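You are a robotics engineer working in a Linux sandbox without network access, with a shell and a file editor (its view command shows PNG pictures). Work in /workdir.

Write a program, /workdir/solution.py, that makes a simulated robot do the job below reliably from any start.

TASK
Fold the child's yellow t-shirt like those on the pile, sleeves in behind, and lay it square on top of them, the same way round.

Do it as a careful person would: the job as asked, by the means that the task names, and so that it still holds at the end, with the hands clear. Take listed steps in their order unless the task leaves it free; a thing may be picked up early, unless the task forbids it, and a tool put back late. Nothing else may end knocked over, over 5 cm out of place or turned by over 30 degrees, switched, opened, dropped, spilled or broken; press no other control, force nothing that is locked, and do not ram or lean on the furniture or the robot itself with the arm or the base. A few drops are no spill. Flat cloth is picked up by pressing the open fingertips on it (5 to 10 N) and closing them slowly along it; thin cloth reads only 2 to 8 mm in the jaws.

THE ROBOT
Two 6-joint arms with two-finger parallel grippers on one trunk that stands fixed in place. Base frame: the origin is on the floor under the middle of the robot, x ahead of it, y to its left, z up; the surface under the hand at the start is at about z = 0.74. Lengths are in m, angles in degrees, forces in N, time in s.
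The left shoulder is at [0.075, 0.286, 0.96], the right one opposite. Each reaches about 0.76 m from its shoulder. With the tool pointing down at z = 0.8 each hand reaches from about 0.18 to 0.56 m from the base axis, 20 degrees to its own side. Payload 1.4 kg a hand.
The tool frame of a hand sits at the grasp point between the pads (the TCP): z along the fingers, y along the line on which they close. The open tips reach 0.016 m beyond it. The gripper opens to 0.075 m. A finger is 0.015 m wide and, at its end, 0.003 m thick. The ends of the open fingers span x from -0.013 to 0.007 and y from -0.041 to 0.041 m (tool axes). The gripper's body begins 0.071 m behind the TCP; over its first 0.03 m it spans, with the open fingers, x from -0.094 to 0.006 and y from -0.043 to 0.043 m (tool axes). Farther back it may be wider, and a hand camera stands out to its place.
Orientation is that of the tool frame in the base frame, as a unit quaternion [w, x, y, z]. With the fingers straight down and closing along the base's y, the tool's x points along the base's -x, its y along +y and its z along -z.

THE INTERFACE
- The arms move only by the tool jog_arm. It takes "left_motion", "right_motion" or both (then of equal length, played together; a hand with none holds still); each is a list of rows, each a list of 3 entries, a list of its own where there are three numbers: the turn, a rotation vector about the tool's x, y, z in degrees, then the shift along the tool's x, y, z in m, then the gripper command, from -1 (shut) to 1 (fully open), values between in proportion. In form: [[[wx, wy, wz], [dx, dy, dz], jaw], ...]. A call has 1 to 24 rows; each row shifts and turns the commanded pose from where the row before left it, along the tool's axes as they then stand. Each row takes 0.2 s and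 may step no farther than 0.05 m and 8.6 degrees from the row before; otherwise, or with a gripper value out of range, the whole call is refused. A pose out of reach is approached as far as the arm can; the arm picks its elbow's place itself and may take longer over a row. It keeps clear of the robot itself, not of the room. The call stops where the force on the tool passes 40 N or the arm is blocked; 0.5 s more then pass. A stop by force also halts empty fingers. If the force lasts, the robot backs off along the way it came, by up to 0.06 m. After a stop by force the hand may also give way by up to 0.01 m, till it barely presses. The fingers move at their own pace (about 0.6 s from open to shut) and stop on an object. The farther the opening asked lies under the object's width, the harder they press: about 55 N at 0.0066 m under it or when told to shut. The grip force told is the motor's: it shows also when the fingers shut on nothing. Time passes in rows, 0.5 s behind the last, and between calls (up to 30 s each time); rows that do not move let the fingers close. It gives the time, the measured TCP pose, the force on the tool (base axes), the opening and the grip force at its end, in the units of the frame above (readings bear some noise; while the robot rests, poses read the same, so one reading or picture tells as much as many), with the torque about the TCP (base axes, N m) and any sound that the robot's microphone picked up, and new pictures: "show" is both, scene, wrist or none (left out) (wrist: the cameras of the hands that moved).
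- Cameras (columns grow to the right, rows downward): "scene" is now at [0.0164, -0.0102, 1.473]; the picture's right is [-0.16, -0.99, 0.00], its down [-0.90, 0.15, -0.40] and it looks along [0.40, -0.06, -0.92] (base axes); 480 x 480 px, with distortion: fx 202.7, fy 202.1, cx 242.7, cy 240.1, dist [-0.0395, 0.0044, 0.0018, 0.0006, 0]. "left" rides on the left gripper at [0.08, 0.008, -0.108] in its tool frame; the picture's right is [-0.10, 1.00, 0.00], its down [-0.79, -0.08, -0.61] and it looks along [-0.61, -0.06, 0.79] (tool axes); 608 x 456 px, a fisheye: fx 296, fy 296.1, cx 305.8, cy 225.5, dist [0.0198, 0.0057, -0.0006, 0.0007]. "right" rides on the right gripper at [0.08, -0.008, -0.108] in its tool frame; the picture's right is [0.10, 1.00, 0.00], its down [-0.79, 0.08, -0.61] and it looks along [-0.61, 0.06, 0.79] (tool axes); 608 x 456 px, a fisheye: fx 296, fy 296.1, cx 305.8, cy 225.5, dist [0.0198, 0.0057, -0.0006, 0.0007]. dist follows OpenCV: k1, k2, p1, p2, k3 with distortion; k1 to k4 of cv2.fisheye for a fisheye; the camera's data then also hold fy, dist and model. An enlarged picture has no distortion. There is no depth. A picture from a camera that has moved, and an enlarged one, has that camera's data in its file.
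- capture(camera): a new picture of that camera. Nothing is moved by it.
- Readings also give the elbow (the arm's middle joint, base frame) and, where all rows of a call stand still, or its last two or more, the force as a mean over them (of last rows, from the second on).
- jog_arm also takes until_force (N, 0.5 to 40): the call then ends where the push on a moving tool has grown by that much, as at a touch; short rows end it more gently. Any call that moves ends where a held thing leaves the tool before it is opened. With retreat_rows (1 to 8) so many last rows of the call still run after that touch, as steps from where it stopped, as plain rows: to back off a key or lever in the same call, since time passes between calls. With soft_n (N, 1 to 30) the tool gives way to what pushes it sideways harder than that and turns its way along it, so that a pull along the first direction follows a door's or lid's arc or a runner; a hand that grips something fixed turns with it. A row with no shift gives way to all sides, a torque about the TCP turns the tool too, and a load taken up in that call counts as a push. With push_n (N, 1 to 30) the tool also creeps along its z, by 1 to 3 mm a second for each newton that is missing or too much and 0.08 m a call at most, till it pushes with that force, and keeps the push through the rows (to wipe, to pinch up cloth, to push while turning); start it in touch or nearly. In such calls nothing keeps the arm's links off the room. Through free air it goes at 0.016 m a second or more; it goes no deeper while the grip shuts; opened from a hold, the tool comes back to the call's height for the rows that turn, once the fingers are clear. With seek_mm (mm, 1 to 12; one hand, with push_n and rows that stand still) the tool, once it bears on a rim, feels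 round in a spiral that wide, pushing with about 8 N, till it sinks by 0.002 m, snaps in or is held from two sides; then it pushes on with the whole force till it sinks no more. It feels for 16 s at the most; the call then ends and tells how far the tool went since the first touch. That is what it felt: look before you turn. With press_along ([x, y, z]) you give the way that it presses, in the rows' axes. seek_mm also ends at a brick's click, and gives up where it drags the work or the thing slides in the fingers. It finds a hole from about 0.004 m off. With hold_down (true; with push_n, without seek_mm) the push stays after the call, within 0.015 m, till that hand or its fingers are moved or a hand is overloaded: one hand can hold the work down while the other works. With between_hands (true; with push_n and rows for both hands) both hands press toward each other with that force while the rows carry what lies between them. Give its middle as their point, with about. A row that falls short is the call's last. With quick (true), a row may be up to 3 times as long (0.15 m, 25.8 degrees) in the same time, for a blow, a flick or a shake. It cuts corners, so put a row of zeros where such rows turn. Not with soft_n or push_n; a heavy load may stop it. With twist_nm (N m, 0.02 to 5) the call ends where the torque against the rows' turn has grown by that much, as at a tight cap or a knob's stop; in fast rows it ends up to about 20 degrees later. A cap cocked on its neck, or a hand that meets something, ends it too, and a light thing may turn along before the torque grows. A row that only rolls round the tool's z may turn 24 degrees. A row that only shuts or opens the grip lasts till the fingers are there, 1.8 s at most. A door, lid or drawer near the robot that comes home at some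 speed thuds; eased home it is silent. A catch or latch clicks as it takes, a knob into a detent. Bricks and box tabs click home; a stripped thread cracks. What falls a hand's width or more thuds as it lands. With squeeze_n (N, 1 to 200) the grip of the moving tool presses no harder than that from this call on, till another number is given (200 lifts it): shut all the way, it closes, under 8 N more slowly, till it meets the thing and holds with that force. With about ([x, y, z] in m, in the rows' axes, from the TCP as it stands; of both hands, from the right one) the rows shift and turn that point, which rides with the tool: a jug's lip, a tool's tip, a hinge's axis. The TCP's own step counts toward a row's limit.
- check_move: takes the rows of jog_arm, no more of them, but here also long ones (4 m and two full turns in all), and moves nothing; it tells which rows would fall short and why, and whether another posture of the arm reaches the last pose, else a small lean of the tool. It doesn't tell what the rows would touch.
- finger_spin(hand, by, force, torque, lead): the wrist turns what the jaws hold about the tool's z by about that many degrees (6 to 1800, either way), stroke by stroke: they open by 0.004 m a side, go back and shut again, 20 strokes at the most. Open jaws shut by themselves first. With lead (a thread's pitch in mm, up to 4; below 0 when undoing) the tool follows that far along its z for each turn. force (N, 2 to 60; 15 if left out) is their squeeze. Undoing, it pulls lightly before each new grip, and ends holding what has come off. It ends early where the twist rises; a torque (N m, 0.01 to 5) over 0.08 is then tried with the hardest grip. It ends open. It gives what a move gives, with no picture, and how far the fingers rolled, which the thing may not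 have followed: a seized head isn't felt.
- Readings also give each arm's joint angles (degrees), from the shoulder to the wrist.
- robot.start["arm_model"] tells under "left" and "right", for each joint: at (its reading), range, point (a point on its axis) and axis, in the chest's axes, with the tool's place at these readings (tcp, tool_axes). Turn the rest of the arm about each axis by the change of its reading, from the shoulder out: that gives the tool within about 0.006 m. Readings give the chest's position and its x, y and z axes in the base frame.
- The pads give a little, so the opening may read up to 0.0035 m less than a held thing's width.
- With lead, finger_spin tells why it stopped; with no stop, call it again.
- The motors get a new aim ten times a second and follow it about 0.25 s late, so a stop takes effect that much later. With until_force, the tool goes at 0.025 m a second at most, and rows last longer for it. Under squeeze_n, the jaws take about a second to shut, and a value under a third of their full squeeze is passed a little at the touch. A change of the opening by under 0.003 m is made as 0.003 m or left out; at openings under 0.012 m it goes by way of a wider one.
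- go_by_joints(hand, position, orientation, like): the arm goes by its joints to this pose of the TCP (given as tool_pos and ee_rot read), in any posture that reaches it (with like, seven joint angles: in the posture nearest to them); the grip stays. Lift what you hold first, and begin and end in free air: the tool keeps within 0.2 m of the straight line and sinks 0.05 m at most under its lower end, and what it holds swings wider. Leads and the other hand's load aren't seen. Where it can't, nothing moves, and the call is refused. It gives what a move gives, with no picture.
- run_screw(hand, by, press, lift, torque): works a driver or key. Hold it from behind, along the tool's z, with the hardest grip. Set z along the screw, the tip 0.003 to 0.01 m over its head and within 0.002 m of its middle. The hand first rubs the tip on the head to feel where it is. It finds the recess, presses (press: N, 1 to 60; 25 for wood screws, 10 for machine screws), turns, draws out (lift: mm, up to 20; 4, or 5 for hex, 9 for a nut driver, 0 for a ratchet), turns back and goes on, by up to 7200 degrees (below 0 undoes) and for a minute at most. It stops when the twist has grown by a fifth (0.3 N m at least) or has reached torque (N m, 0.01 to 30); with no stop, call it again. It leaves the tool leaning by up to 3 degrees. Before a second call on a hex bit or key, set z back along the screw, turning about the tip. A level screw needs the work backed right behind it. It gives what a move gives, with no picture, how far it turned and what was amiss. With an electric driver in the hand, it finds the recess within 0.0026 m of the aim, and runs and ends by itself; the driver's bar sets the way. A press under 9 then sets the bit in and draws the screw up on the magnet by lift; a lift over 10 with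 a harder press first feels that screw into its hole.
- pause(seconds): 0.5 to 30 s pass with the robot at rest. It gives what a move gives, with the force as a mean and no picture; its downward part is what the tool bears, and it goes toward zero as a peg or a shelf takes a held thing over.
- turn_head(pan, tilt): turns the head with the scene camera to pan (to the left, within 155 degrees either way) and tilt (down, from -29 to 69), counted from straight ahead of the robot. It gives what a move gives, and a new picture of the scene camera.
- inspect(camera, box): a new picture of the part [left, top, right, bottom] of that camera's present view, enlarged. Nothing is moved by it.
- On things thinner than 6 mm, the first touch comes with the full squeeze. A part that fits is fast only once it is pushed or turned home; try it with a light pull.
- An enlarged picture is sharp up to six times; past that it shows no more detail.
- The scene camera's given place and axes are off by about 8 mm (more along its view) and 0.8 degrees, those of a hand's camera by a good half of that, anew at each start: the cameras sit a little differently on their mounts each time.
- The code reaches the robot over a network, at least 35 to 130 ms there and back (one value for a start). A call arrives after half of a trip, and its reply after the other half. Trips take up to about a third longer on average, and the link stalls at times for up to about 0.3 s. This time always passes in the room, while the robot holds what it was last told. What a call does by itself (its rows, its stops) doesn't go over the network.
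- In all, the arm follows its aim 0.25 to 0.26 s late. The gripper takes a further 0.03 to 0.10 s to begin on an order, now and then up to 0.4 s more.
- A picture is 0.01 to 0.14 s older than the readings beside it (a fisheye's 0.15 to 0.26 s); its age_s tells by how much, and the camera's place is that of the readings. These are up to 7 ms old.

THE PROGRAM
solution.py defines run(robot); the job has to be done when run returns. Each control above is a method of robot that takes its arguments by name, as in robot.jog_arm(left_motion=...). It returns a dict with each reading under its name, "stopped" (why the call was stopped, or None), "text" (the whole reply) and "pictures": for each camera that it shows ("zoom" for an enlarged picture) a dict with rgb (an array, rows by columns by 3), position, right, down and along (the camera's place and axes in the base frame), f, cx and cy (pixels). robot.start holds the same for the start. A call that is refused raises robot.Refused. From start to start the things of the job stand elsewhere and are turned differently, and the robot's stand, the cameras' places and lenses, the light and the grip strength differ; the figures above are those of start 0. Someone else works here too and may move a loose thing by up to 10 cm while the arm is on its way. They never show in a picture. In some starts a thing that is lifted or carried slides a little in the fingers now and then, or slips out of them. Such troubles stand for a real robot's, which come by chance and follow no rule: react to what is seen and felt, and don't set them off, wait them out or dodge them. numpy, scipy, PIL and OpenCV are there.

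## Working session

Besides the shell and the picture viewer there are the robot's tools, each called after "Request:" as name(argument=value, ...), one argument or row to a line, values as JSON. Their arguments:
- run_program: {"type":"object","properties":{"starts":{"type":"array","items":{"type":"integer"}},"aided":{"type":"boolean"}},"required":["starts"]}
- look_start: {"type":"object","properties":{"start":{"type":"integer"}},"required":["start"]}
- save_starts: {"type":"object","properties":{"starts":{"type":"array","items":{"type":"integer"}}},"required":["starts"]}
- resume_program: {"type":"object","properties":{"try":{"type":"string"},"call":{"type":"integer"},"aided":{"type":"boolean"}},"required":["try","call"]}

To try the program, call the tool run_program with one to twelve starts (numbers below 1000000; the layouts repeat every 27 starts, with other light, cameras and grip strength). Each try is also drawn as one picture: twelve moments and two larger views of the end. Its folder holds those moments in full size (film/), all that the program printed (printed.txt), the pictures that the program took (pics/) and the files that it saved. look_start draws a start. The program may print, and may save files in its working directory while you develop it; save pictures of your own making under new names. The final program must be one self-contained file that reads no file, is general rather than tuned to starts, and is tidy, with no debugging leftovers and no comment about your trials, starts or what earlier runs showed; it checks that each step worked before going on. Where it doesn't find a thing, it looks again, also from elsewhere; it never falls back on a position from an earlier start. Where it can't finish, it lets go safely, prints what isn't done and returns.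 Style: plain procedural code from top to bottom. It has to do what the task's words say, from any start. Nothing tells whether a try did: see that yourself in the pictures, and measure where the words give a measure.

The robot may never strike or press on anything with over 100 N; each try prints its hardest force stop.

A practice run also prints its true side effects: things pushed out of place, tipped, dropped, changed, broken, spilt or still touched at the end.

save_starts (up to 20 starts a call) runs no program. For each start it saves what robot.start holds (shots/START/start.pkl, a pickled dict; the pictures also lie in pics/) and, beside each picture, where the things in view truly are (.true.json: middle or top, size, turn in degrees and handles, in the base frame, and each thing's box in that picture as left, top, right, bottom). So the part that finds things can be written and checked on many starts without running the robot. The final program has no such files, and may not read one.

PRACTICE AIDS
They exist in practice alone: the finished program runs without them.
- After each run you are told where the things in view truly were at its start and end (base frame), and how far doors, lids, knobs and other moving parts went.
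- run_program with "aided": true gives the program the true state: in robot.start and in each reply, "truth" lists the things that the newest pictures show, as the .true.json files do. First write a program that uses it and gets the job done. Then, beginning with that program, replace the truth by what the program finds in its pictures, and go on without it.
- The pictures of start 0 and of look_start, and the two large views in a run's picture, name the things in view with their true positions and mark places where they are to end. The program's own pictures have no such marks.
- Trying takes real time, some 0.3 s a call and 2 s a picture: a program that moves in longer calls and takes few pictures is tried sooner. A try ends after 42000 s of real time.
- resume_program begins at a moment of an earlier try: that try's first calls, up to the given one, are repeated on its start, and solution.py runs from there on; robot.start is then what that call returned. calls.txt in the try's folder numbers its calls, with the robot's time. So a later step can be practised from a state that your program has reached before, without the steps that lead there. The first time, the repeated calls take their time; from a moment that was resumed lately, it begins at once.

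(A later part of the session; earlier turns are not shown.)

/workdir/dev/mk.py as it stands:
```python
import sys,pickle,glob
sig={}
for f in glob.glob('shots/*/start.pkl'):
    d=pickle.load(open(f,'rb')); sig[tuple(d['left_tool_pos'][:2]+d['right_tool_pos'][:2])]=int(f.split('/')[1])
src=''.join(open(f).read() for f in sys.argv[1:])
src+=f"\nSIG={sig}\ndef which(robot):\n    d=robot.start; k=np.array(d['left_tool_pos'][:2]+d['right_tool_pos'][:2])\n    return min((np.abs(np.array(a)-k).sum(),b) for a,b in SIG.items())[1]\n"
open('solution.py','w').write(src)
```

```bash
cd /workdir; sed -n 420,880p dev/main.py
```

```text
def look(robot, middle=(0.45, -0.1), radius=0.72):
    """An enlarged scene picture of a stretch of the table."""
    corners = [at(np.add(middle, (dx, dy)), TABLE) for dx in (-0.3, 0.3) for dy in (-radius, radius)]
    pixels = pixels_of(now["scene"], np.array(corners))
    half = min(np.ptp(pixels, axis=0).max() / 2, 239)
    centre = np.clip((pixels.min(0) + pixels.max(0)) / 2, half, 479 - half)
    box = [int(a) for a in (*(centre - half), *(centre + half))]
    return robot.inspect(camera="scene", box=box)["pictures"]["zoom"]


def turn_head(robot, pan, tilt):
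    now.update(robot.turn_head(pan=pan, tilt=tilt))
    now["scene"] = now["pictures"]["scene"]


def search(robot, finder, name, *near):
    """Look where the thing should be, then over the whole table from three sides."""
    found = finder(look(robot, *near))
    if found is None:
        for pan, tilt in ((-25, 52), (25, 52), (0, 60)):
            turn_head(robot, pan, tilt)
            found = finder(look(robot)) or found
    if found is None:
        raise Unfinished(f"the {name} can't be made out")
    return found


def hand_error(robot, hand, garment):
    """How far the hand truly lies from its reading (shift, turn), judged by the garment's
    edges in its own camera. None if they aren't where the scene camera saw them."""
    camera = robot.capture(camera=hand)["pictures"][hand]
    tool, origin, rays = pose(hand)[0], np.array(camera["position"]), edge_rays(camera, garment["colour"])

    def misfit(error, rays):
        turn = Rotation.from_rotvec(error[3:])
        eye, turned = tool + error[:3] + turn.apply(origin - tool), turn.apply(rays)
        gaps = [distance_at(garment["edges"], meet(eye, turned, z)) for z in garment["levels"]]
        return np.min(gaps, 0) * np.abs(rays[:, 2])**1.5 * 1000

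    def fit(error):
        usual, near = np.array([0.012, 0.012, 0.006, 0.05, 0.05, 0.05]), rays
        for gate, scale in ((30, 4), (10, 1.5), (4, 1)):
            near = rays[np.abs(misfit(error, rays)) < gate]
            if len(near) < 80:
                return 0, error
            error = least_squares(lambda e: np.r_[misfit(e, near), np.tile(e / usual, len(near) // 12)], error,
                                  loss="soft_l1", f_scale=scale, x_scale=usual).x
        return np.mean(np.abs(misfit(error, rays)) < 3), error

    if len(rays) < 80:
        return None
    matched, error = max((fit(np.array([0, y, 0, 0, 0, 0.0])) for y in (0, -0.035, 0.035)), key=lambda result: result[0])
    now["fit"] = hand, error, matched, 0
    if matched < 0.5 or np.linalg.norm(error[:3]) > 0.08 or np.linalg.norm(error[3:]) > 0.25:
        return None
    return error[:2], Rotation.from_rotvec(error[3:]).as_matrix()


def error_over_pile(robot, hand, pile):
    """Like hand_error, and kept for later."""
    error = hand_error(robot, hand, pile)
    if error:
        now[hand + "_errors"].append((error[0], bearing(error[1][:, 0])))
    return error


def usual_error(hand):
    """The mean of the hand's errors over the pile, in place and heading."""
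    shifts, yaws = zip(*now[hand + "_errors"] or [(np.zeros(2), 0)])
    return np.mean(shifts, 0), swung(np.mean(yaws))


# ---------------------------------------------------------------- cloth

def pinch(robot, grips, opening, rolls, inward):
    """Press the open fingertips on the cloth and close them, till both its layers are held. rolls are the
    sideways leans that bring each hand's fingertips truly level. At an edge, each new try goes farther inward."""
    for attempt in range(4):
        high, low = {}, {}
        for hand, (xy, yaw, tilt) in grips.items():
            level = tipped(np.clip(rolls[hand], -7, 7), yaw + 90) @ aim(yaw, tilt)
            xy = xy - attempt * inward * axes(yaw)[1]
            high[hand], low[hand] = ((at(xy, TABLE + above) - level @ TIP, level, opening) for above in (0.035, 0.012))
        if attempt:
            move(robot, high)
        move(robot, high, low, step=0.03)
        before = {hand: pose(hand) for hand in grips}
        down = -np.mean([turn[2] for _, turn in before.values()], axis=0)
        rows = [row(w) for w in [opening] * 5 + list(np.linspace(opening, 0, 4))]
        if not jog(robot, dict.fromkeys(grips, rows), push_n=T['push'] + min(attempt, 2), press_along=down.tolist()):
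            set_jaws(robot, grips, 0)
        least = BOTH_LAYERS if attempt < 3 else EMPTY
        grips = {hand: grips[hand] for hand in grips if not least <= now[hand + "_grip_width"] < 0.015}
        if not grips:
            return
        set_jaws(robot, grips, opening)
        if not inward:
            opening = min(opening + 0.008, FULL)
            for hand in grips:  # a hand is drawn toward the finger that bears harder: raise that one
                rolls[hand] += np.clip((pose(hand)[0] - before[hand][0]) @ before[hand][1][:, 1] * 400, -4, 4)
    raise Unfinished("the fingers get no hold of the cloth")


def take(robot, garment, wanted, likely=None, inward=0.0):
    """Take hold as wanted, {hand: (spots, yaw, tilt)}. Gives {hand: (true xy, yaw, the hand's shift from its
    reading, how much lower it is than read)}, or None if the garment isn't where it was seen and no shift is likely."""
    grips = {hand: pinching(hand, *wanted[hand]) for hand in wanted}
    reach_over(robot, {hand: tips_at(hand, at(xy, TABLE + 0.08), aim(yaw, tilt), T['w'])
                       for hand, (xy, yaw, tilt) in grips.items()})
    rolls, held = {}, {}
    for hand, (spots, yaw, tilt) in wanted.items():
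        shift, skew = hand_error(robot, hand, garment) or (likely, np.eye(3))
        if shift is None:
            return None
        xy, yaw, _ = grips[hand] = pinching(hand, [xy - shift for xy in spots], yaw, tilt)
        rolls[hand] = -T['level'] * np.degrees(np.arcsin(skew[2, :2] @ axes(yaw)[1]))
        held[hand] = xy + shift, yaw, shift
    pinch(robot, grips, T['w'], rolls, inward)
    return {hand: (*held[hand], fingertips(hand)[2] - TABLE - 0.003) for hand in held}


def carry_cloth(robot, *keys, step, **options):
    """Move the cloth with both hands. Gives how much nearer together they should keep, if it pulls hard."""
    move(robot, *keys, step=step, **options)
    if min(now[hand + "_grip_width"] for hand in HANDS) < EMPTY:
        raise Unfinished("the shirt slipped out of the fingers")
    between = pose("left")[0] - pose("right")[0]
    span, asked = np.linalg.norm(between), np.linalg.norm(keys[-1]["left"][0] - keys[-1]["right"][0])
    pull = np.subtract(now["right_force"], now["left_force"]) @ between / span / 2
    return max(asked - span + 0.002 * pull, 0) if pull > 2.5 else 0


def take_fold_line(robot):
    """Take the open shirt at both ends of its left fold line. Gives the shirt and the holds."""
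    for _ in range(3):
        shirt = search(robot, find_shirt, "open yellow shirt")
        heading, (along, across) = shirt["heading"], axes(shirt["heading"])
        near = [shirt["hem"] + (0.035 + 0.005 * i) * along + T['vn'] * across for i in range(4)]
        far = [shirt["hem"] + (T['uf'] - 0.01 * i) * along + T['vf'] * across for i in range(7)]
        held = take(robot, shirt, {"right": (near, heading, 0)})
        if held:
            # The right wrist leans out of the left arm's way.
            position = pose("right")[0] + at(0.015 * along - 0.015 * across, 0.04)
            move(robot, {"right": reaching("right", position, aim(held["right"][1], 30, 90), 0)}, step=0.03)
            return shirt, held | take(robot, shirt, {"left": (far, heading, 33)}, likely=held["right"][2])
        stand_aside(robot)
    raise Unfinished("the shirt isn't where it was seen")


def fold_sleeves(robot):
    """Lift the shirt by its left fold line and lay it crosswise as a strip, sleeves behind."""
    shirt, held = take_fold_line(robot)
    span = np.linalg.norm(held["left"][0] - held["right"][0]) + 0.004
    swing = {hand: held[hand][1] - shirt["heading"] for hand in HANDS}
    level = {hand: TABLE + np.clip(held[hand][3], -0.012, 0.015) for hand in HANDS}
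    lane, lane_left = axes(LANE)
    end = np.array([max(T['lane'], shirt["hem"][0] + 0.075), 0.028]) + T['vn'] * lane_left

    def hold(xy, heading, height, tilt=20, extra=0.0, opening=0.0):
        along, across = axes(heading)
        return {"right": reaching("right", at(xy, level["right"] + height), aim(heading + swing["right"]), opening),
                "left": reaching("left", at(xy + span * along - extra * across, level["left"] + height + extra),
                                 aim(heading + swing["left"], tilt), opening)}

    def over_lane(out, height, extra=0.0, opening=0.0):
        return hold(end - out * lane_left, LANE, height, extra=extra, opening=opening)

    top, turning, out, extra, lead = T['top'], T['hrev'], T['back'], T['more'], T['lead']
    heading = shirt["heading"] + 17
    start = held["left"][0] - (span + 0.03) * axes(heading)[0]
    span -= carry_cloth(robot, hold(start, heading, 0.10, 33), hold(np.array([0.25, start[1] / 2 - 0.04]), 25, 0.2, 33),
                        hold(np.array([0.26, -0.08]), 35, 0.31, 33), hold(np.array([0.27, -0.09]), 50, 0.35, 30),
                        hold(np.array([0.29, -0.04]), 70, top, 25), over_lane(-lead, top, extra / 2), step=0.035)
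    # Going out lays down the lower sleeve; coming back covers it and turns the other one under.
    span -= carry_cloth(robot, *[over_lane((out + lead) * s - lead, top + (turning - top) * s, extra)
                                 for s in (1 / 3, 2 / 3, 1)], step=0.033)
    carry_cloth(robot, *[over_lane(out + (0.02 - out) * s, turning + (0.035 - turning) * s, extra * (1 - s))
                         for s in (1 / 3, 2 / 3, 1)], over_lane(0, 0.028), step=0.03)
    set_jaws(robot, HANDS, 0.03)
    move(robot, over_lane(-0.02, 0.045, opening=0.03), over_lane(-0.025, 0.12, opening=0.03))
    stand_aside(robot)


def look_at_strip(robot):
    return search(robot, find_strip, "shirt with its sleeves folded in", (0.4, 0.2), 0.36)


def shifts_over_pile(robot, pile):
    """How far each hand truly lies from its reading when it is over the pile's folded end."""
    heading, (along, across) = pile["place"][2], axes(pile["place"][2])
    views = {"right": (-0.10 * along + 0.07 * across, aim(heading, T['tilt'])),
             "left": (-0.04 * along - 0.06 * across, aim(heading - 205))}
    shifts = {}
    for hand, (xy, turn) in views.items():
        reach_over(robot, {hand: tips_at(hand, at(pile["place"][:2] + xy, PILE_TOP + 0.10), turn, T['w'])})
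        shifts[hand] = (error_over_pile(robot, hand, pile) or usual_error(hand))[0]
        stand_aside(robot)
    return shifts


def take_middle(robot):
    """Take the strip by both edges halfway along it. Gives the strip and the holds."""
    likely = None
    for _ in range(3):
        strip = look_at_strip(robot)
        heading, (along, across) = strip["heading"], axes(strip["heading"])
        middle = strip["hem"] + (strip["length"] / 2 + T['bias']) * along
        band = strip["points"][np.abs((strip["points"] - middle) @ along) < 0.012] - middle
        low, high = np.percentile(band @ across, [1, 99])
        held = take(robot, strip, {"left": ([middle + (low + T['inside']) * across], heading - 180, T['tilt']),
                                   "right": ([middle + (high - T['inside']) * across - 0.005 * i * along for i in range(6)], heading, T['tilt'])}, likely=likely, inward=0.009)
        if held:
            return strip, held
        likely = np.zeros(2)
        stand_aside(robot)
    raise Unfinished("the strip isn't where it was seen")


def fold_onto_pile(robot, pile):
    """Draw the strip's middle over its hem onto the pile, low enough for the side folds to stay shut."""
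    end_shift = shifts_over_pile(robot, pile)
    strip, held = take_middle(robot)
    tips = {hand: fingertips(hand)[:2] + held[hand][2] for hand in HANDS}
    half = abs((tips["right"] - tips["left"]) @ axes(strip["heading"])[1]) / 2 + T['half']
    start = (held["left"][0] + held["right"][0]) / 2
    end = pile["place"][:2] - (pile["length"] / 2 - T['short']) * axes(pile["place"][2])[0]
    way = np.linalg.norm(end - start)

    def hold(gone, height, apart=0.0, opening=0.0):
        def blend(first, last):
            return first + (last - first) * gone / way

        key, heading = {}, blend(strip["heading"], pile["place"][2])
        for hand in HANDS:
            xy = blend(start, end) - SIDE[hand] * ([-0.003 * gone / way, half + apart] @ np.array(axes(heading))) - blend(held[hand][2], end_shift[hand])
            droop = 0.09 * max(np.linalg.norm(xy - shoulder(hand)[:2]) - 0.39, 0)
            yaw = held[hand][1] + heading - strip["heading"]
            turn = tipped(8 * (hand == "right"), heading - 90) @ aim(yaw, T['tilt'])  # the wrists keep apart
            key[hand] = tips_at(hand, at(xy, TABLE + height + droop), turn, opening, toward=yaw)
        return key

    high, low = T['h'], PILE_TOP - TABLE + T['hend']
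    half -= carry_cloth(robot, hold(0.05, 0.055), hold(0.09, 0.07), hold(0.17, T['h1']), hold(0.25, high), step=0.025, show="wrist") / 2
    half -= carry_cloth(robot, hold(way - 0.17, high), hold(way - 0.10, high), hold(way - 0.035, (high + low) / 2), step=0.025, show="wrist") / 2
    carry_cloth(robot, hold(way, low), step=0.02, show="wrist")
    set_jaws(robot, HANDS, T['rel'])
    move(robot, hold(way, low + 0.012, T['apart'], T['rel']), hold(way, low + 0.08, T['apart'] + 0.01, T['rel']))
    stand_aside(robot)


# ---------------------------------------------------------------- the pile

def slid(place, face, offset, length):
    """Where a push leaves the pile. It slides square to the face pushed (given as the push's
    heading from the pile's own) and turns with the push's offset to the left of its middle."""
    x, y, heading = place
    turn = np.degrees(-offset * length / GYRATION**2)
    dx, dy = length * np.sinc(turn / 360) * axes(heading + face + turn / 2)[0]
    return x + dx, y + dy, heading + turn


def contact(size, place, face, offset):
    """The point on the pile's face at which it is pushed."""
    along, across = axes(place[2] + face)
    dx, dy = offset * across - np.where(face % 180, size["width"], size["length"]) / 2 * along
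    return place[0] + dx, place[1] + dy


def pushers(undercuts):
    """Ways of holding a hand to push along the base's x, as (cost, hand, turn, opening), best first.
    With an undercut only the tips touch the pile, at its lowest shirt. Spread fingers keep its heading."""
    ways = []
    for hand in HANDS:
        for upright, leaned, extra in undercuts:
            ways.append((1 + extra, hand, aim(180, -upright), FULL))
            ways += [(1 + extra + abs(lean) / 150, hand, tipped(lean, 90) @ aim(180, -leaned), 0) for lean in (20, -20, 38, -38)]
    return sorted(ways, key=lambda way: way[0] - 3 * way[3])


def chart_pushers(ways, free):
    """For each of SPOTS and each heading in steps of 10 degrees, a bit for each way
    of holding a hand that can push from there."""
    chart = np.zeros((*SPOTS.shape[:2], 36), np.int64)
    for i in range(36):
        along = axes(10 * i)[0]
        room = free(SPOTS - 0.04 * along, 0.015, 0.015)
        tips = np.c_[SPOTS[room] - 0.015 * along, np.full(room.sum(), TABLE + 0.006)]
        for bit, (_, hand, turn, _) in enumerate(ways):
            turn = swung(10 * i) @ turn
            position = tips - turn @ TIP
            clear = position[:, 0] + (BODY @ turn[0]).min() - 0.025 * max(along[0], 0) > STAND
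            chart[room, i] |= (clear & in_reach(hand, position, turn, 104)).astype(np.int64) << bit
    return chart


def pushes_from(place, size, ways, chart, count):
    """A range of pushes from a place, or from arrays of places. Gives the pushes (way, face, offset,
    length), their costs, and their outcomes (how sure, and the cell of PLACES where they end)."""
    face, share, length = np.meshgrid([0, 90, 180, 270], np.linspace(-1, 1, count),
                                      np.linspace(0.11, 0.46, 2 * count)**2, indexing="ij")
    offset = share * (np.where(face % 180, size["length"], size["width"]) / 2 - 0.042)
    after = slid(place, face, offset, length)
    i, j = (np.clip(np.round((a - low) / (5 * CELL)).astype(int), 0, most - 1)
            for a, low, most in zip(contact(size, after, face, offset * 0.85), CORNER, chart.shape))
    bits = np.bitwise_and.accumulate(chart[i, j, np.round((after[2] + face) / 10).astype(int) % 36], -1)
    way = np.frexp(bits & -bits)[1] - 1  # the best of those that serve all along the push; -1 for none
    cost, spread = np.array([(way[0], way[3]) for way in ways] + [(HOPELESS, 0)], np.float32).T
    doubt = length / np.where(spread[way] > 0, np.where(face % 180, 0.14, 0.08), 0.045)
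    cells = [np.clip((a - low) / step, 0, most - 1)
             for a, low, step, most in zip(after, PLACES[0, 0, 0], PLACE_STEP, PLACES.shape)]
    return (way, face, offset, length), cost[way] + 2 * length + doubt**2 / 6, [np.minimum(doubt, 2), *cells]


def plan_pushes(size, ways, chart, room, misfit, noise):
    """The cost still to be expected after a push aimed at each of PLACES, for three grades of doubt."""
    moves = []
    for x, y, heading in np.moveaxis(PLACES, (2, 3), (0, 1)):
        _, cost, cells = pushes_from((x[:, :1, None, None, None], y[:1, :, None, None, None], heading[0, 0]), size, ways, chart, 7)
        index = np.ravel_multi_index([np.round(c).astype(int) for c in cells], (3, *room.shape))
        moves.append((cost.astype(np.float16), index.astype(np.int32)))
    value = np.minimum(misfit(PLACES), HOPELESS)
    for sweep in range(11):
        value = np.where(room, value, HOPELESS).astype(np.float32)
        expected = np.array([gaussian_filter(value, [0.004, 0.004, 2.3] / PLACE_STEP * scatter * noise, mode="constant", cval=HOPELESS)
                             for scatter in (1, 1.5, 2.8)])
        value = np.minimum(value, np.dstack([(cost + expected.take(index)).min((2, 3, 4)) for cost, index in moves]))
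    return expected


def push_pile(robot, size, pile, way, face, offset, length, error):
    """Make one push, given the hand's error or None to have it measured. Tells whether the push was
    "made" or "hindered", or that the pile stayed "unseen": it isn't where the scene camera saw it."""
    _, hand, turn, opening = way
    shift, skew = error or (np.zeros(2), np.eye(3))
    aside, bulge = offset * (0.75 if opening else 1), 1 if face % 180 else 4  # the faces curve, the ends most

    def key(gone, height, ahead=0.0):
        place = slid(pile["place"], face, offset, max(gone, 0))
        ahead += min(gone, 0) - (0.009 if opening else 0.003) + bulge * aside**2 / 2 + 0.005 * (face == 180)
        xy = np.array(contact(size, place, face, aside)) + ahead * axes(place[2] + face)[0] - shift
        facing = skew.T @ swung(place[2] + face - np.degrees(bulge * aside)) @ turn
        return {hand: tips_at(hand, at(xy, height), facing, opening, most=20)}

    try:
        reach_over(robot, key(-0.04, TABLE + 0.11) if error else key(0, TABLE + 0.125, 0.03))
    except Unfinished:
        return "hindered"
    error = error or error_over_pile(robot, hand, pile)
    if not error:
        return "unseen"
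    shift, skew = error
    for behind in (0.04, 0.065):
        # The tips feel for the table. If they land on the pile, they try farther back.
        made = try_move(robot, key(-behind, TABLE + 0.09), key(-behind, TABLE + 0.02), step=0.03)
        if made:
            jog(robot, rows_through([key(-behind, TABLE - 0.003)], 0.004), until_force=T['touch'])
            made = fingertips(hand)[2] < TABLE + 0.022
        if made or not try_move(robot, key(-behind, TABLE + 0.09)):
            break
    # They ride just above it, below the second shirt, and higher if they drag. Each stage
    # starts from the measured pose, which takes up the arm's lag.
    height = min(fingertips(hand)[2], TABLE + 0.009) + T['hover']
    stops = [-behind, *np.linspace(-0.015, length - 0.008, 2 + int(length / 0.06)), length]
    for begin, end in zip(stops, stops[1:]):
        keys = [key(gone, height) for gone in np.linspace(begin, end, 3 + int((end - begin) / 0.018))[1:]]
        made = made and (jog(robot, rows_through(keys, 0.03), until_force=T['guard']) or bool(now["stopped"]))
        if now["stopped"] or now[hand + "_force"][2] > 4:
            height = min(height + 0.003, TABLE + 0.022)
    position, turn = pose(hand)
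    back = -0.025 * axes(slid(pile["place"], face, offset, length)[2] + face)[0]
    back[0] = max(back[0], 0.29 - position[0])
    try_move(robot, *[{hand: reaching(hand, position + at(back, up), turn, opening, most=20)} for up in (0.012, 0.11)])
    return "made" if made else "hindered"


def look_at_pile(robot, finder, expected):
    pile = search(robot, finder, "pile", expected[:2], 0.3)
    if finder is find_loaded_pile:
        pile["place"][2] = expected[2] + wrap(pile["place"][2] - expected[2], 90)
    return pile


def slide_pile(robot, home, pile, finder, misfit, strip=None):
    """Push the pile, looking after each push, till another isn't worth its cost. Gives where it then lies."""
    table = find_table(look(robot))

    def free(xy, from_edge, from_strip):
        return (distance_at(table, xy) < -from_edge) & (not strip or distance_at(strip["edges"], xy) > from_strip)

    ways = pushers(T['ul'] if finder is find_loaded_pile or T.get('loaded') else T['uu'])
    chart = chart_pushers(ways, free)
    room = np.dstack([free(PLACES[:, :, 0, :2], 0.05, 0.15)] * PLACES.shape[2])
    expected, result = plan_pushes(home, ways, chart, room, misfit, T['scat'][finder is find_loaded_pile]), None
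    for _ in range(20):
        pushes, cost, outcomes = pushes_from(pile["place"], home, ways, chart, 15)
        cost = cost + map_coordinates(expected, outcomes, order=1)
        now['value'] = cost.min()
        if misfit(pile["place"]) < min(cost.min(), 8) or cost.min() >= HOPELESS:
            break
        way, face, offset, length = (a.flat[cost.argmin()] for a in pushes)
        # The yellow shirt's soft outline is no gauge for the hand's error.
        error = usual_error(ways[way][1]) if finder is find_loaded_pile or result == "unseen" else None
        result = push_pile(robot, home, pile, ways[way], face, offset, length + now["slack"], error)
        stand_aside(robot)
        aimed = np.array(slid(pile["place"], face, offset, length * (result != "unseen")))
        pile = look_at_pile(robot, finder, aimed)
        lacking = (aimed - pile["place"])[:2] @ axes(aimed[2] + face)[0]
        home["touched"] = home["touched"] or result != "unseen"
        if not home["touched"]:  # where someone else has put it is where it belongs
            home.update(pile)
        elif result == "made" and abs(lacking) < 0.025:
            now["slack"] = np.clip(now["slack"] + 0.4 * lacking, -0.008, 0.015)
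        elif result != "unseen" and lacking > length / 2:
            # That hand can't push from here: plan anew without it.
            near = np.linalg.norm(SPOTS - contact(home, pile["place"], face, offset), axis=-1) < 0.04
            alike = np.abs(wrap(10 * np.arange(36) - pile["place"][2] - face)) < 25
            chart[near[..., None] & alike] &= sum(1 << bit for bit, other in enumerate(ways) if other[1] != ways[way][1])
            expected = plan_pushes(home, ways, chart, room, misfit, T['scat'][finder is find_loaded_pile])
    if misfit(pile["place"]) > 20:
        raise Unfinished("the pile doesn't come to its place")
    return pile


def bring_pile(robot, home, strip):
    """Bring the pile into the strip's line, its collar end a little below the hem."""
    along, across = axes(strip["heading"])
    goal = np.r_[strip["hem"] - (T['gap'] + home["length"] / 2) * along, strip["heading"]]

    def misfit(places):
        off = places - goal
        aside = off[..., :2] @ across + np.radians(off[..., 2]) * home["length"] / 2
        return 2 * np.linalg.norm([off[..., :2] @ along / 0.025, aside / 0.011, off[..., 2] / 8], axis=0)**4

    return slide_pile(robot, home, home, find_pile, misfit, strip)


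def return_pile(robot, home, pile, finder):
    """Slide the pile back to where it stood, the same way round."""
    def misfit(places):
        return 2 * np.linalg.norm((places - home["place"]) / [0.03, 0.03, 20], axis=-1)**4

    slide_pile(robot, home, look_at_pile(robot, finder, pile["place"]), finder, misfit)


# ---------------------------------------------------------------- the job

def run(robot):
    now.update(robot.start, left_asked=FULL, right_asked=FULL, left_errors=[], right_errors=[], slack=0.0)
    turn_head(robot, 0, 60)
    stand_aside(robot)
    fold_sleeves(robot)
    strip = look_at_strip(robot)
    home = search(robot, find_pile, "pile", (0.42, -0.45), 0.36) | {"touched": False}
    pile = bring_pile(robot, home, strip)
    fold_onto_pile(robot, pile)
    return_pile(robot, home, pile, find_loaded_pile)
```

```bash
cd /workdir; cat dev/dry2.py; cat dev/h.py; cat dev/ov.py; cat dev/st.py; cat dev/ovend.py; ls runs | tail -5; ls runs/$(ls runs | tail -1) | head -20
```

```text
# dry run of dev/main.py with ideal perception; optional probe output
import sys,pickle,json,os,traceback,numpy as np
sys.path.insert(0,'/workdir/dev')
from scipy.spatial.transform import Rotation as Rot
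from geo import truthof,trueframe
from ik import ik
import main as M
np.set_printoptions(precision=3,suppress=True,linewidth=170)
def homeof(n):
    for k in range(n%27,330,27):
        if os.path.exists(f'/workdir/shots/{k}'):
            t=truthof(k).get('folded teal t-shirt')
            if t: return np.array(t['centre'][:2]),t['yaw']+90
    return {0:(np.array([0.41,-0.52]),10),26:(np.array([0.55,-0.45]),0)}.get(n,(np.array([0.45,-0.55]),0))
CALLS=[]; RNG=np.random.default_rng(len(sys.argv))
class Fake:
    class Refused(Exception): pass
    def __init__(s,n):
        s.start=pickle.load(open(f'/workdir/shots/{n}/start.pkl','rb')); s.r=dict(s.start,text=''); s.n=0; s.num=n; s.bad=[]
    def jog_arm(s,**k):
        r=dict(s.r); s.n+=1; rows=[]
        f=sys._getframe(1); names=[]
        while f: names.append(f.f_code.co_name); f=f.f_back
        tag='/'.join([a for a in names if a not in('jog','try_move','move','carry_cloth','<module>','run','dry')][:2])
        n=len(k.get('left_motion') or k['right_motion']); assert 1<=n<=24
        for i in range(n):
            for h in ['left','right']:
                if h+'_motion' not in k: continue
                q=r[h+'_ee_rot']; R=Rot.from_quat([q[1],q[2],q[3],q[0]]); p=np.array(r[h+'_tool_pos'])
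                w,d,j=k[h+'_motion'][i]
                assert np.linalg.norm(w)<8.6 and np.linalg.norm(d)<0.05 and -1<=j<=1,(w,d,j)
                p=p+R.apply(d); R=R*Rot.from_rotvec(w,degrees=True)
                a,dd=ik(h,p,R.as_matrix())
                if dd>0.5155 or abs(a[3])>88 or abs(a[5])>118 or a[2]>175 or not 2<a[4]<178: s.bad.append(f'{s.n} {tag} {h} {p.round(3)} {a.round(0)} {dd:.3f}')
                q=R.as_quat(); r[h+'_ee_rot']=[q[3],*q[:3]]; r[h+'_tool_pos']=p.tolist(); r[h+'_grip_width']=max(0.0035,(j+1)*0.0375)
            if i%4==3 or i==n-1: rows.append([np.round(r[h+x],4).tolist() for h in('left','right') for x in('_tool_pos','_ee_rot')])
        CALLS.append((s.num,tag,rows))
        r['time_s']+=n*0.2+0.6; s.r=r; return r
    def turn_head(s,**k): return s.r
    def pause(s,**k): return s.r
push=M.push_pile
def dry(n,verbose=False):
    f=Fake(n); c,u,v=trueframe(truthof(n)['yellow t-shirt']); mid,hd=homeof(n); P={'place':np.r_[mid,hd],'length':0.229,'width':0.189}; ops=[]
    hem=np.array([max(M.T['lane'],c[0]+0.075),0.015]); a,b=M.axes(M.LANE); d=M.GRID-hem
    pts=hem+np.stack(np.mgrid[0:0.43:0.004,-0.095:0.096:0.005],-1).reshape(-1,2)@np.array([a,b])
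    strip=(d@a>0)&(d@a<0.43)&(abs(d@b)<0.095); table=(M.GRID[...,0]>c[0]-0.03)&(M.GRID[...,1]>mid[1]-0.2); st=[]
    M.look=lambda *a:None; M.find_table=lambda _:M.distances(table)
    def search(robot,finder,name,*near):
        if finder is M.find_shirt: return {'hem':c,'heading':M.bearing(u)}
        if finder is M.find_strip: return {'hem':hem,'heading':M.LANE,'length':0.43,'widths':np.full(9,0.19),'points':pts,'edges':M.distances(strip)}
        if finder is M.find_loaded_pile: st.append(1)
        return dict(P,place=P['place'].copy())
    def pp(robot,size,pile,way,face,offset,length,likely):
        push(robot,size,pile,way,face,offset,length,likely); P['place']=np.array(M.slid(P['place'],face,offset,length)); ops.append(f"{way[1][0]}{P['place'].round(2)}"); return "made"
    M.search=search; M.push_pile=pp; M.hand_error=lambda *a:(RNG.uniform(-1,1,2)*0.02*('-e' in sys.argv),Rot.from_rotvec(RNG.uniform(-1,1,3)*0.06*('-e' in sys.argv)).as_matrix())
    try: M.run(f); e=''
    except M.Unfinished as x: e='UNFINISHED '+str(x)
    print(n,mid.round(2),round(hd),'t',round(f.r['time_s']),'bad',len(f.bad),e,' '.join(ops) if verbose else len(ops))
    seen=set()
    for b in f.bad:
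        k=b.split()[0]
        if k not in seen: seen.add(k); print('     ',b)
if __name__=='__main__':
    args=[a for a in sys.argv[1:] if a[0]!='-']
    for n in map(int,args) if args else range(27): dry(n,'-v' in sys.argv)
    if '-p' in sys.argv:
        CALLS=[c for c in CALLS if '-s' not in sys.argv or any(a in c[1] for a in('take','sleeves'))]
        open('/workdir/solution.py','w').write(open('/workdir/dev/lib0.py').read()+f"\nCALLS={CALLS}\n"+'''
def run(robot):
    init(robot); bad=0
    def P(p,q): return (p,Rot.from_quat([q[1],q[2],q[3],q[0]]).as_matrix())
    for i,(n,tag,rows) in enumerate(CALLS):
        if i and CALLS[i-1][0]==n: rows=CALLS[i-1][2][-1:]+rows
        r0=rows[0]; rows=[[[0.3,0.45,1.0],[0,0,1,0],[0.3,-0.3,1.0],[0,0,1,0]],[[0.3,0.45,1.0],[0,0,1,0],r0[2],r0[3]]]+rows
        ks=[dict(left=P(r[0],r[1]),right=P(r[2],r[3])) for r in rows]
        try: t=check(robot,*ks)['text']
        except Exception as e: t='short ERR '+str(e)
        if 'short' in t: bad+=1; note(n,i,tag,len(ks),t[:330],'\\n     ',[(r[0],r[2]) for r in rows])
    note('bad',bad,'of',len(CALLS))
''')
s=open('/workdir/dev/main.py').read()
def rep(a,b,n=1):
    global s
    assert s.count(a)>=1,a
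    s=s.replace(a,b) if n==0 else s.replace(a,b,n)
def between(a,b,new):
    global s
    i=s.index(a); j=s.index(b,i); s=s[:i]+new+s[j:]
def done(): open('/workdir/dev/main.py','w').write(s)
import sys,re; sys.path.insert(0,'/workdir/dev')
from pk import *
import main as M
def view(c,place,z,half=(0.17,0.15),res=0.001):
    a,b=M.axes(place[2]); U,V=np.meshgrid(np.arange(half[0],-half[0],-res),np.arange(half[1],-half[1],-res),indexing='ij')
    P=np.asarray(place[:2])+U[...,None]*a+V[...,None]*b
    uv=project(c,np.dstack([P,np.full(U.shape,z)])).astype(np.float32)
    return cv2.remap(c['rgb'],uv[...,0],uv[...,1],cv2.INTER_LINEAR),U,V
def box(im,half=(0.17,0.15),res=0.001):
    for L,W,col in((0.1145,0.0945,(0,255,255)),(0.1395,0.1195,(255,255,255))):
        p=lambda u,v:(int((half[1]-v)/res),int((half[0]-u)/res))
        m=np.zeros(im.shape[:2],np.uint8); cv2.rectangle(m,p(L,W),p(-L,-W),1,1); m[::2,::2]=0; im[m>0]=col
def stats(im,U,V):
    m=M.colours({'rgb':im}); y=M.largest(m['yellow']); u,v=U[y],V[y]
    band=lambda u0:np.percentile(v[abs(u-u0)<0.008],[99.5,0.5])*1000
    ub=lambda v0:u[abs(v-v0)<0.008].min()*1000
    ap=M.largest(M.largest(y,hull=True)&m['red'])
    return f"u {u.min()*1000:.0f}..{u.max()*1000:.0f} v {v.max()*1000:.0f}..{v.min()*1000:.0f} L {np.ptp(u)*1000:.0f} W {np.ptp(v)*1000:.0f} fold l/r {ub(0.06):.0f} {ub(-0.06):.0f} sides@fold {band(-0.08).round()} @sh {band(0.06).round()} apple v {V[ap].mean()*1000:.0f}"
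def tile(ims,cols=6):
    rows=[np.hstack(ims[i:i+cols]) for i in range(0,len(ims),cols)]; W=rows[0].shape[1]
    save('/tmp/a.png',np.vstack([np.pad(r,((0,0),(0,W-r.shape[1]),(0,0))) for r in rows]))
if __name__=='__main__':
  ims=[]
  for n in map(int,sys.argv[1:]):
    for d in runs(n):
        z=zooms(d); k=[i for i,(f,l,seen) in enumerate(z) if any('carry_cloth<fold_onto_pile' in s for s in seen)]
        if not k: continue
        k=k[0]; before=[a for a in z[:k] if 'look_at_pile' in a[1]][-1]; pile=M.find_pile(loadpic(before[0])); strip=M.find_strip(loadpic(z[k-1][0]))
        im,U,V=view(loadpic(z[k][0]),pile['place'],0.795); a,b=M.axes(pile['place'][2]); s=strip['hem']-pile['place'][:2]
        print(d[-3:],f"strip hd {strip['heading']-pile['place'][2]:+.0f} hem u {s@a*1000:.0f} v {s@b*1000:+.0f} |",stats(im,U,V))
        box(im); cv2.putText(im,d.split('start')[1],(3,14),0,0.5,(0,255,255),1); ims.append(im)
  tile(ims)
import sys; sys.path.insert(0,'/workdir/dev')
from pk import *
import main as M
np.set_printoptions(precision=0,suppress=True)
fs=[]
for n in map(int,sys.argv[1:]):
  for d in runs(n):
    z=[a for a in zooms(d) if 'look_at_strip' in a[1]]
    if not z: continue
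    f=z[0][0]; c=loadpic(f); s=M.find_strip(c)
    if s is None: print(d,'none'); continue
    fs.append(f); a,b=M.axes(s['heading']); m=M.colours(c)
    patch=M.largest(M.from_above(c,m['yellow'],0.748)); mot=M.largest(patch&M.from_above(c,m['red'],0.748))
    P=M.GRID[mot]-s['hem']; Q=s['points']-s['hem']; tip=Q[Q@a>s['length']-0.012]@b
    print(d.split('/')[-1],'hem',s['hem']*1000,'hd %.0f L %.0f'%(s['heading'],s['length']*1000),s['widths']*1000,'apple %.0f collar %.0f'%((P@b).mean()*1000,(tip.min()+tip.max())*500),open(d+'/log.txt').readline().strip()[8:])
tvs(fs,4,0.24,0.52,-0.02,0.5,0.0011,0.748)
import sys; sys.path.insert(0,'/workdir/dev')
from ov import *
ims=[]
for n in map(int,sys.argv[1:]):
    for d in runs(n):
        z=[a for a in zooms(d) if 'return_pile' in a[1] or 'look_at_pile' in a[1]]
        if not z: continue
        c=loadpic(z[-1][0]); p=M.find_loaded_pile(c)
        if p is None: continue
        L=[l for l in open(d+'/log.txt') if '> look_at_pile' in l][-1].replace('np.float64','').replace('array','')
        place=np.array([float(x) for x in re.findall(r'-?\d+\.?\d*',L)[:3]])
        im,U,V=view(c,place,0.795); print(d[-3:],stats(im,U,V)); box(im); cv2.putText(im,d.split('start')[1],(3,14),0,0.5,(0,255,255),1); ims.append(im)
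tile(ims)
036_start415
036_start423
036_start424
036_start428
036_start429
calls.txt
film
film.png
log.txt
pics
printed.txt
solution.py
```

```bash
cd /workdir; cat > dev/var.py <<'E'
VAR={405:dict(),407:dict(hrev=.157,back=.20),408:dict(hrev=.147,back=.18),409:dict(hrev=.167,back=.205),411:dict(),
413:dict(hrev=.157,back=.20),414:dict(hrev=.147,back=.18),415:dict(hrev=.167,back=.205),423:dict(),424:dict(hrev=.157,back=.20),428:dict(hrev=.147,back=.18),429:dict(hrev=.167,back=.205)}
E
python3 dev/mk.py dev/main.py dev/var.py dev/wrap.py; time python3 dev/dry2.py 0 4 18 -e -v; grep -n "push_pile" dev/wrap.py
```

```text
0 [ 0.41 -0.52] 10 t 226 bad 0  r[  0.41  -0.36 -15.4 ] r[ 0.36 -0.23 63.38] r[ 0.38 -0.17 84.52] r[ 0.34 -0.25 49.63] r[ 0.38 -0.32  8.82] r[ 0.41 -0.49  8.82] r[ 0.41 -0.52  8.82]
4 [ 0.42 -0.44] -15 t 190 bad 0  r[ 0.35 -0.26 60.16] r[ 0.38 -0.18 85.08] r[ 0.35 -0.25 55.53] r[ 0.38 -0.28 39.54] r[  0.42  -0.44 -11.25]
18 [ 0.53 -0.52] -20 t 267 bad 3  r[ 0.52 -0.41 31.75] r[ 0.48 -0.28  0.06] r[ 0.38 -0.17 83.82] r[ 0.37 -0.17 84.73] r[ 0.38 -0.12 66.58] r[ 0.42 -0.14 46.74] r[ 0.49 -0.29  8.64] r[ 0.51 -0.36 19.32] r[ 0.53 -0.52 -6.08]
      74 push_pile/pp right [ 0.292 -0.207  0.762] [ -2.  24. 144.  21.  66. 121.] 0.219
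      75 push_pile/pp right [ 0.29  -0.213  0.768] [ -5.  21. 149.  14.  64. 119.] 0.197
42:spy('push_pile', _pp)
real	0m34.348s
user	0m32.966s
sys	0m1.631s
```

Request:
run_program(
  starts=[405,407,408,409,411,413,414,415,423,424,428,429],
)

```text
start 405: the program ran to its end; ended at 365 s after 167 calls; force stops 0; side effects: none; picture: runs/037_start405/film.png
truly, at the start (base frame, m): yellow t-shirt middle [0.4, -0.06, 0.742], its own corners (two of the hem, then the upper outer ends) [[0.169, 0.107, 0.742], [0.168, -0.226, 0.742], [0.515, -0.312, 0.743], [0.515, 0.192, 0.743]], the middle of its top edge [0.603, -0.06, 0.742], 100% lying open
truly, at the end (base frame, m): yellow t-shirt middle [0.37, -0.506, 0.796], its own corners (two of the hem, then the upper outer ends) [[0.472, -0.496, 0.794], [0.483, -0.524, 0.786], [0.413, -0.441, 0.79], [0.413, -0.555, 0.797]], the middle of its top edge [0.473, -0.477, 0.794], 25% lying open; folded teal t-shirt middle [0.386, -0.494, 0.771], turned -84.0 degrees; folded white t-shirt middle [0.394, -0.48, 0.75], turned -79.0 degrees

start 407: the program ran to its end; ended at 319 s after 140 calls; force stops 0; side effects: none; picture: runs/037_start407/film.png
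truly, at the start (base frame, m): yellow t-shirt middle [0.499, -0.017, 0.742], its own corners (two of the hem, then the upper outer ends) [[0.278, 0.162, 0.742], [0.258, -0.17, 0.742], [0.599, -0.276, 0.743], [0.628, 0.228, 0.743]], the middle of its top edge [0.702, -0.029, 0.742], 100% lying open; folded teal t-shirt middle [0.431, -0.464, 0.771], turned -61.0 degrees; folded white t-shirt middle [0.438, -0.46, 0.75], turned -64.0 degrees
truly, at the end (base frame, m): yellow t-shirt middle [0.41, -0.468, 0.793], its own corners (two of the hem, then the upper outer ends) [[0.498, -0.414, 0.795], [0.489, -0.45, 0.79], [0.463, -0.434, 0.787], [0.455, -0.495, 0.801]], the middle of its top edge [0.492, -0.387, 0.794], 28% lying open; folded teal t-shirt middle [0.426, -0.466, 0.771], turned -71.0 degrees; folded white t-shirt middle [0.431, -0.464, 0.75], turned -67.0 degrees

start 408: the program ran to its end; ended at 718 s after 347 calls; force stops 0; side effects: tee pile was pushed out of place; picture: runs/037_start408/film.png
truly, at the start (base frame, m): yellow t-shirt middle [0.488, -0.017, 0.742], its own corners (two of the hem, then the upper outer ends) [[0.255, 0.147, 0.742], [0.258, -0.186, 0.742], [0.605, -0.268, 0.743], [0.6, 0.237, 0.743]], the middle of its top edge [0.691, -0.015, 0.742], 100% lying open; folded teal t-shirt middle [0.354, -0.462, 0.771], turned -87.0 degrees; folded white t-shirt middle [0.365, -0.457, 0.75], turned -90.0 degrees
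truly, at the end (base frame, m): yellow t-shirt middle [0.361, -0.325, 0.793], its own corners (two of the hem, then the upper outer ends) [[0.363, -0.208, 0.796], [0.404, -0.223, 0.792], [0.338, -0.253, 0.793], [0.407, -0.298, 0.801]], the middle of its top edge [0.378, -0.226, 0.796], 26% lying open; folded teal t-shirt middle [0.378, -0.328, 0.771], turned -20.0 degrees; folded white t-shirt middle [0.374, -0.326, 0.75], turned -23.0 degrees
FAIL the pile doesn't come to its place

start 409: the program ran to its end; ended at 357 s after 164 calls; force stops 0; side effects: tee pile was pushed out of place; picture: runs/037_start409/film.png
truly, at the start (base frame, m): yellow t-shirt middle [0.421, -0.012, 0.742], its own corners (two of the hem, then the upper outer ends) [[0.193, 0.16, 0.742], [0.186, -0.173, 0.742], [0.53, -0.267, 0.743], [0.541, 0.237, 0.743]], the middle of its top edge [0.624, -0.017, 0.742], 100% lying open; folded teal t-shirt middle [0.422, -0.437, 0.771], turned -105.0 degrees; folded white t-shirt middle [0.432, -0.436, 0.75], turned -108.0 degrees
truly, at the end (base frame, m): yellow t-shirt middle [0.426, -0.458, 0.792], its own corners (two of the hem, then the upper outer ends) [[0.44, -0.343, 0.79], [0.49, -0.396, 0.79], [0.41, -0.423, 0.79], [0.462, -0.416, 0.792]], the middle of its top edge [0.391, -0.34, 0.795], 31% lying open; folded teal t-shirt middle [0.423, -0.429, 0.771], turned -5.0 degrees; folded white t-shirt middle [0.428, -0.424, 0.75], turned -13.0 degrees

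start 411: the program ran to its end; ended at 404 s after 185 calls; force stops 0; side effects: none; picture: runs/037_start411/film.png
truly, at the start (base frame, m): yellow t-shirt middle [0.461, -0.007, 0.742], its own corners (two of the hem, then the upper outer ends) [[0.226, 0.154, 0.742], [0.234, -0.179, 0.742], [0.582, -0.256, 0.743], [0.57, 0.248, 0.743]], the middle of its top edge [0.664, -0.002, 0.742], 100% lying open; folded teal t-shirt middle [0.361, -0.462, 0.771], turned -101.0 degrees; folded white t-shirt middle [0.371, -0.463, 0.75], turned -104.0 degrees
truly, at the end (base frame, m): yellow t-shirt middle [0.332, -0.451, 0.794], its own corners (two of the hem, then the upper outer ends) [[0.451, -0.447, 0.797], [0.437, -0.483, 0.793], [0.369, -0.429, 0.79], [0.358, -0.509, 0.796]], the middle of its top edge [0.434, -0.458, 0.797], 26% lying open; folded teal t-shirt middle [0.349, -0.454, 0.771], turned -101.0 degrees; folded white t-shirt middle [0.354, -0.462, 0.75], turned -101.0 degrees

start 413: the program ran to its end; ended at 444 s after 209 calls; force stops 0; side effects: none; picture: runs/037_start413/film.png
truly, at the start (base frame, m): yellow t-shirt middle [0.451, 0.04, 0.742], its own corners (two of the hem, then the upper outer ends) [[0.21, 0.192, 0.742], [0.231, -0.14, 0.742], [0.581, -0.204, 0.743], [0.55, 0.299, 0.743]], the middle of its top edge [0.654, 0.053, 0.742], 100% lying open; folded teal t-shirt middle [0.35, -0.418, 0.771], turned -79.0 degrees; folded white t-shirt middle [0.361, -0.406, 0.75], turned -82.0 degrees
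truly, at the end (base frame, m): yellow t-shirt middle [0.343, -0.406, 0.793], its own corners (two of the hem, then the upper outer ends) [[0.451, -0.388, 0.792], [0.438, -0.467, 0.787], [0.386, -0.342, 0.793], [0.391, -0.459, 0.796]], the middle of its top edge [0.456, -0.387, 0.794], 28% lying open; folded teal t-shirt middle [0.366, -0.413, 0.771], turned -96.0 degrees; folded white t-shirt middle [0.372, -0.394, 0.75], turned -86.0 degrees

start 414: the program ran to its end; ended at 358 s after 160 calls; force stops 0; side effects: tee pile was pushed out of place; picture: runs/037_start414/film.png
truly, at the start (base frame, m): yellow t-shirt middle [0.429, 0.023, 0.742], its own corners (two of the hem, then the upper outer ends) [[0.193, 0.184, 0.742], [0.202, -0.149, 0.742], [0.55, -0.226, 0.743], [0.537, 0.279, 0.743]], the middle of its top edge [0.632, 0.029, 0.742], 100% lying open; folded teal t-shirt middle [0.392, -0.407, 0.771], turned -94.0 degrees; folded white t-shirt middle [0.402, -0.408, 0.75], turned -97.0 degrees
truly, at the end (base frame, m): yellow t-shirt middle [0.391, -0.419, 0.795], its own corners (two of the hem, then the upper outer ends) [[0.372, -0.309, 0.789], [0.382, -0.314, 0.793], [0.363, -0.354, 0.79], [0.429, -0.377, 0.798]], the middle of its top edge [0.368, -0.323, 0.796], 25% lying open; folded teal t-shirt middle [0.384, -0.404, 0.771], turned 6.0 degrees; folded white t-shirt middle [0.385, -0.399, 0.75], turned 0.0 degrees

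start 415: the program ran to its end; ended at 326 s after 144 calls; force stops 0; side effects: none; picture: runs/037_start415/film.png
truly, at the start (base frame, m): yellow t-shirt middle [0.556, 0.097, 0.742], its own corners (two of the hem, then the upper outer ends) [[0.318, 0.254, 0.742], [0.332, -0.078, 0.742], [0.681, -0.15, 0.743], [0.66, 0.354, 0.742]], the middle of its top edge [0.759, 0.106, 0.742], 100% lying open
truly, at the end (base frame, m): yellow t-shirt middle [0.52, -0.344, 0.793], its own corners (two of the hem, then the upper outer ends) [[0.654, -0.316, 0.792], [0.583, -0.418, 0.791], [0.568, -0.322, 0.79], [0.55, -0.397, 0.795]], the middle of its top edge [0.632, -0.355, 0.789], 29% lying open

start 423: the program ran to its end; ended at 231 s after 105 calls; force stops 0; side effects: tee pile was pushed out of place; apple tee is still touched; picture: runs/037_start423/film.png
truly, at the start (base frame, m): yellow t-shirt middle [0.512, -0.112, 0.742], its own corners (two of the hem, then the upper outer ends) [[0.287, 0.063, 0.742], [0.275, -0.27, 0.742], [0.617, -0.369, 0.743], [0.636, 0.136, 0.743]], the middle of its top edge [0.715, -0.12, 0.742], 100% lying open
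truly, at the end (base frame, m): yellow t-shirt middle [0.374, -0.057, 0.79], its own corners (two of the hem, then the upper outer ends) [[0.365, -0.072, 0.742], [0.379, -0.04, 0.741], [0.325, -0.029, 0.747], [0.422, -0.039, 0.782]], the middle of its top edge [0.402, 0.054, 0.742], 21% lying open; folded teal t-shirt middle [0.362, -0.186, 0.771], turned -4.0 degrees; folded white t-shirt middle [0.371, -0.182, 0.75], turned -4.0 degrees
FAIL a move ended short (stopped in row 5 (right hand): the arm was blocked (forearm on the other arm); the commanded pose is now the measured one)

start 424: the program ran to its end; ended at 302 s after 135 calls; force stops 0; side effects: none; picture: runs/037_start424/film.png
truly, at the start (base frame, m): yellow t-shirt middle [0.477, 0.081, 0.742], its own corners (two of the hem, then the upper outer ends) [[0.243, 0.244, 0.742], [0.248, -0.089, 0.742], [0.595, -0.17, 0.743], [0.588, 0.335, 0.743]], the middle of its top edge [0.68, 0.084, 0.742], 100% lying open; folded teal t-shirt middle [0.538, -0.354, 0.771], turned -66.0 degrees
truly, at the end (base frame, m): yellow t-shirt middle [0.515, -0.357, 0.794], its own corners (two of the hem, then the upper outer ends) [[0.604, -0.286, 0.793], [0.615, -0.35, 0.792], [0.571, -0.314, 0.789], [0.557, -0.382, 0.801]], the middle of its top edge [0.608, -0.308, 0.793], 28% lying open

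start 428: the program ran to its end; ended at 344 s after 159 calls; force stops 0; side effects: none; picture: runs/037_start428/film.png
truly, at the start (base frame, m): yellow t-shirt middle [0.484, 0.096, 0.742], its own corners (two of the hem, then the upper outer ends) [[0.258, 0.27, 0.742], [0.247, -0.062, 0.742], [0.59, -0.16, 0.743], [0.607, 0.344, 0.743]], the middle of its top edge [0.687, 0.089, 0.742], 100% lying open; folded teal t-shirt middle [0.366, -0.262, 0.771], turned -80.0 degrees; folded white t-shirt middle [0.377, -0.25, 0.75], turned -83.0 degrees
truly, at the end (base frame, m): yellow t-shirt middle [0.387, -0.267, 0.792], its own corners (two of the hem, then the upper outer ends) [[0.465, -0.214, 0.754], [0.474, -0.321, 0.76], [0.413, -0.23, 0.791], [0.453, -0.321, 0.791]], the middle of its top edge [0.476, -0.229, 0.757], 26% lying open; folded teal t-shirt middle [0.331, -0.275, 0.771], turned -80.0 degrees; folded white t-shirt middle [0.354, -0.265, 0.75], turned -82.0 degrees

start 429: the program ran to its end; ended at 302 s after 135 calls; force stops 0; side effects: none; picture: runs/037_start429/film.png
truly, at the start (base frame, m): yellow t-shirt middle [0.409, -0.022, 0.742], its own corners (two of the hem, then the upper outer ends) [[0.174, 0.139, 0.742], [0.181, -0.194, 0.742], [0.529, -0.271, 0.743], [0.518, 0.233, 0.743]], the middle of its top edge [0.612, -0.017, 0.742], 100% lying open; folded teal t-shirt middle [0.411, -0.443, 0.771], turned -114.0 degrees; folded white t-shirt middle [0.42, -0.438, 0.75], turned -116.0 degrees
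truly, at the end (base frame, m): yellow t-shirt middle [0.38, -0.436, 0.795], its own corners (two of the hem, then the upper outer ends) [[0.497, -0.432, 0.789], [0.445, -0.498, 0.789], [0.448, -0.423, 0.793], [0.379, -0.507, 0.798]], the middle of its top edge [0.487, -0.479, 0.783], 28% lying open; folded teal t-shirt middle [0.406, -0.438, 0.771], turned -116.0 degrees; folded white t-shirt middle [0.412, -0.431, 0.75], turned -111.0 degrees
```

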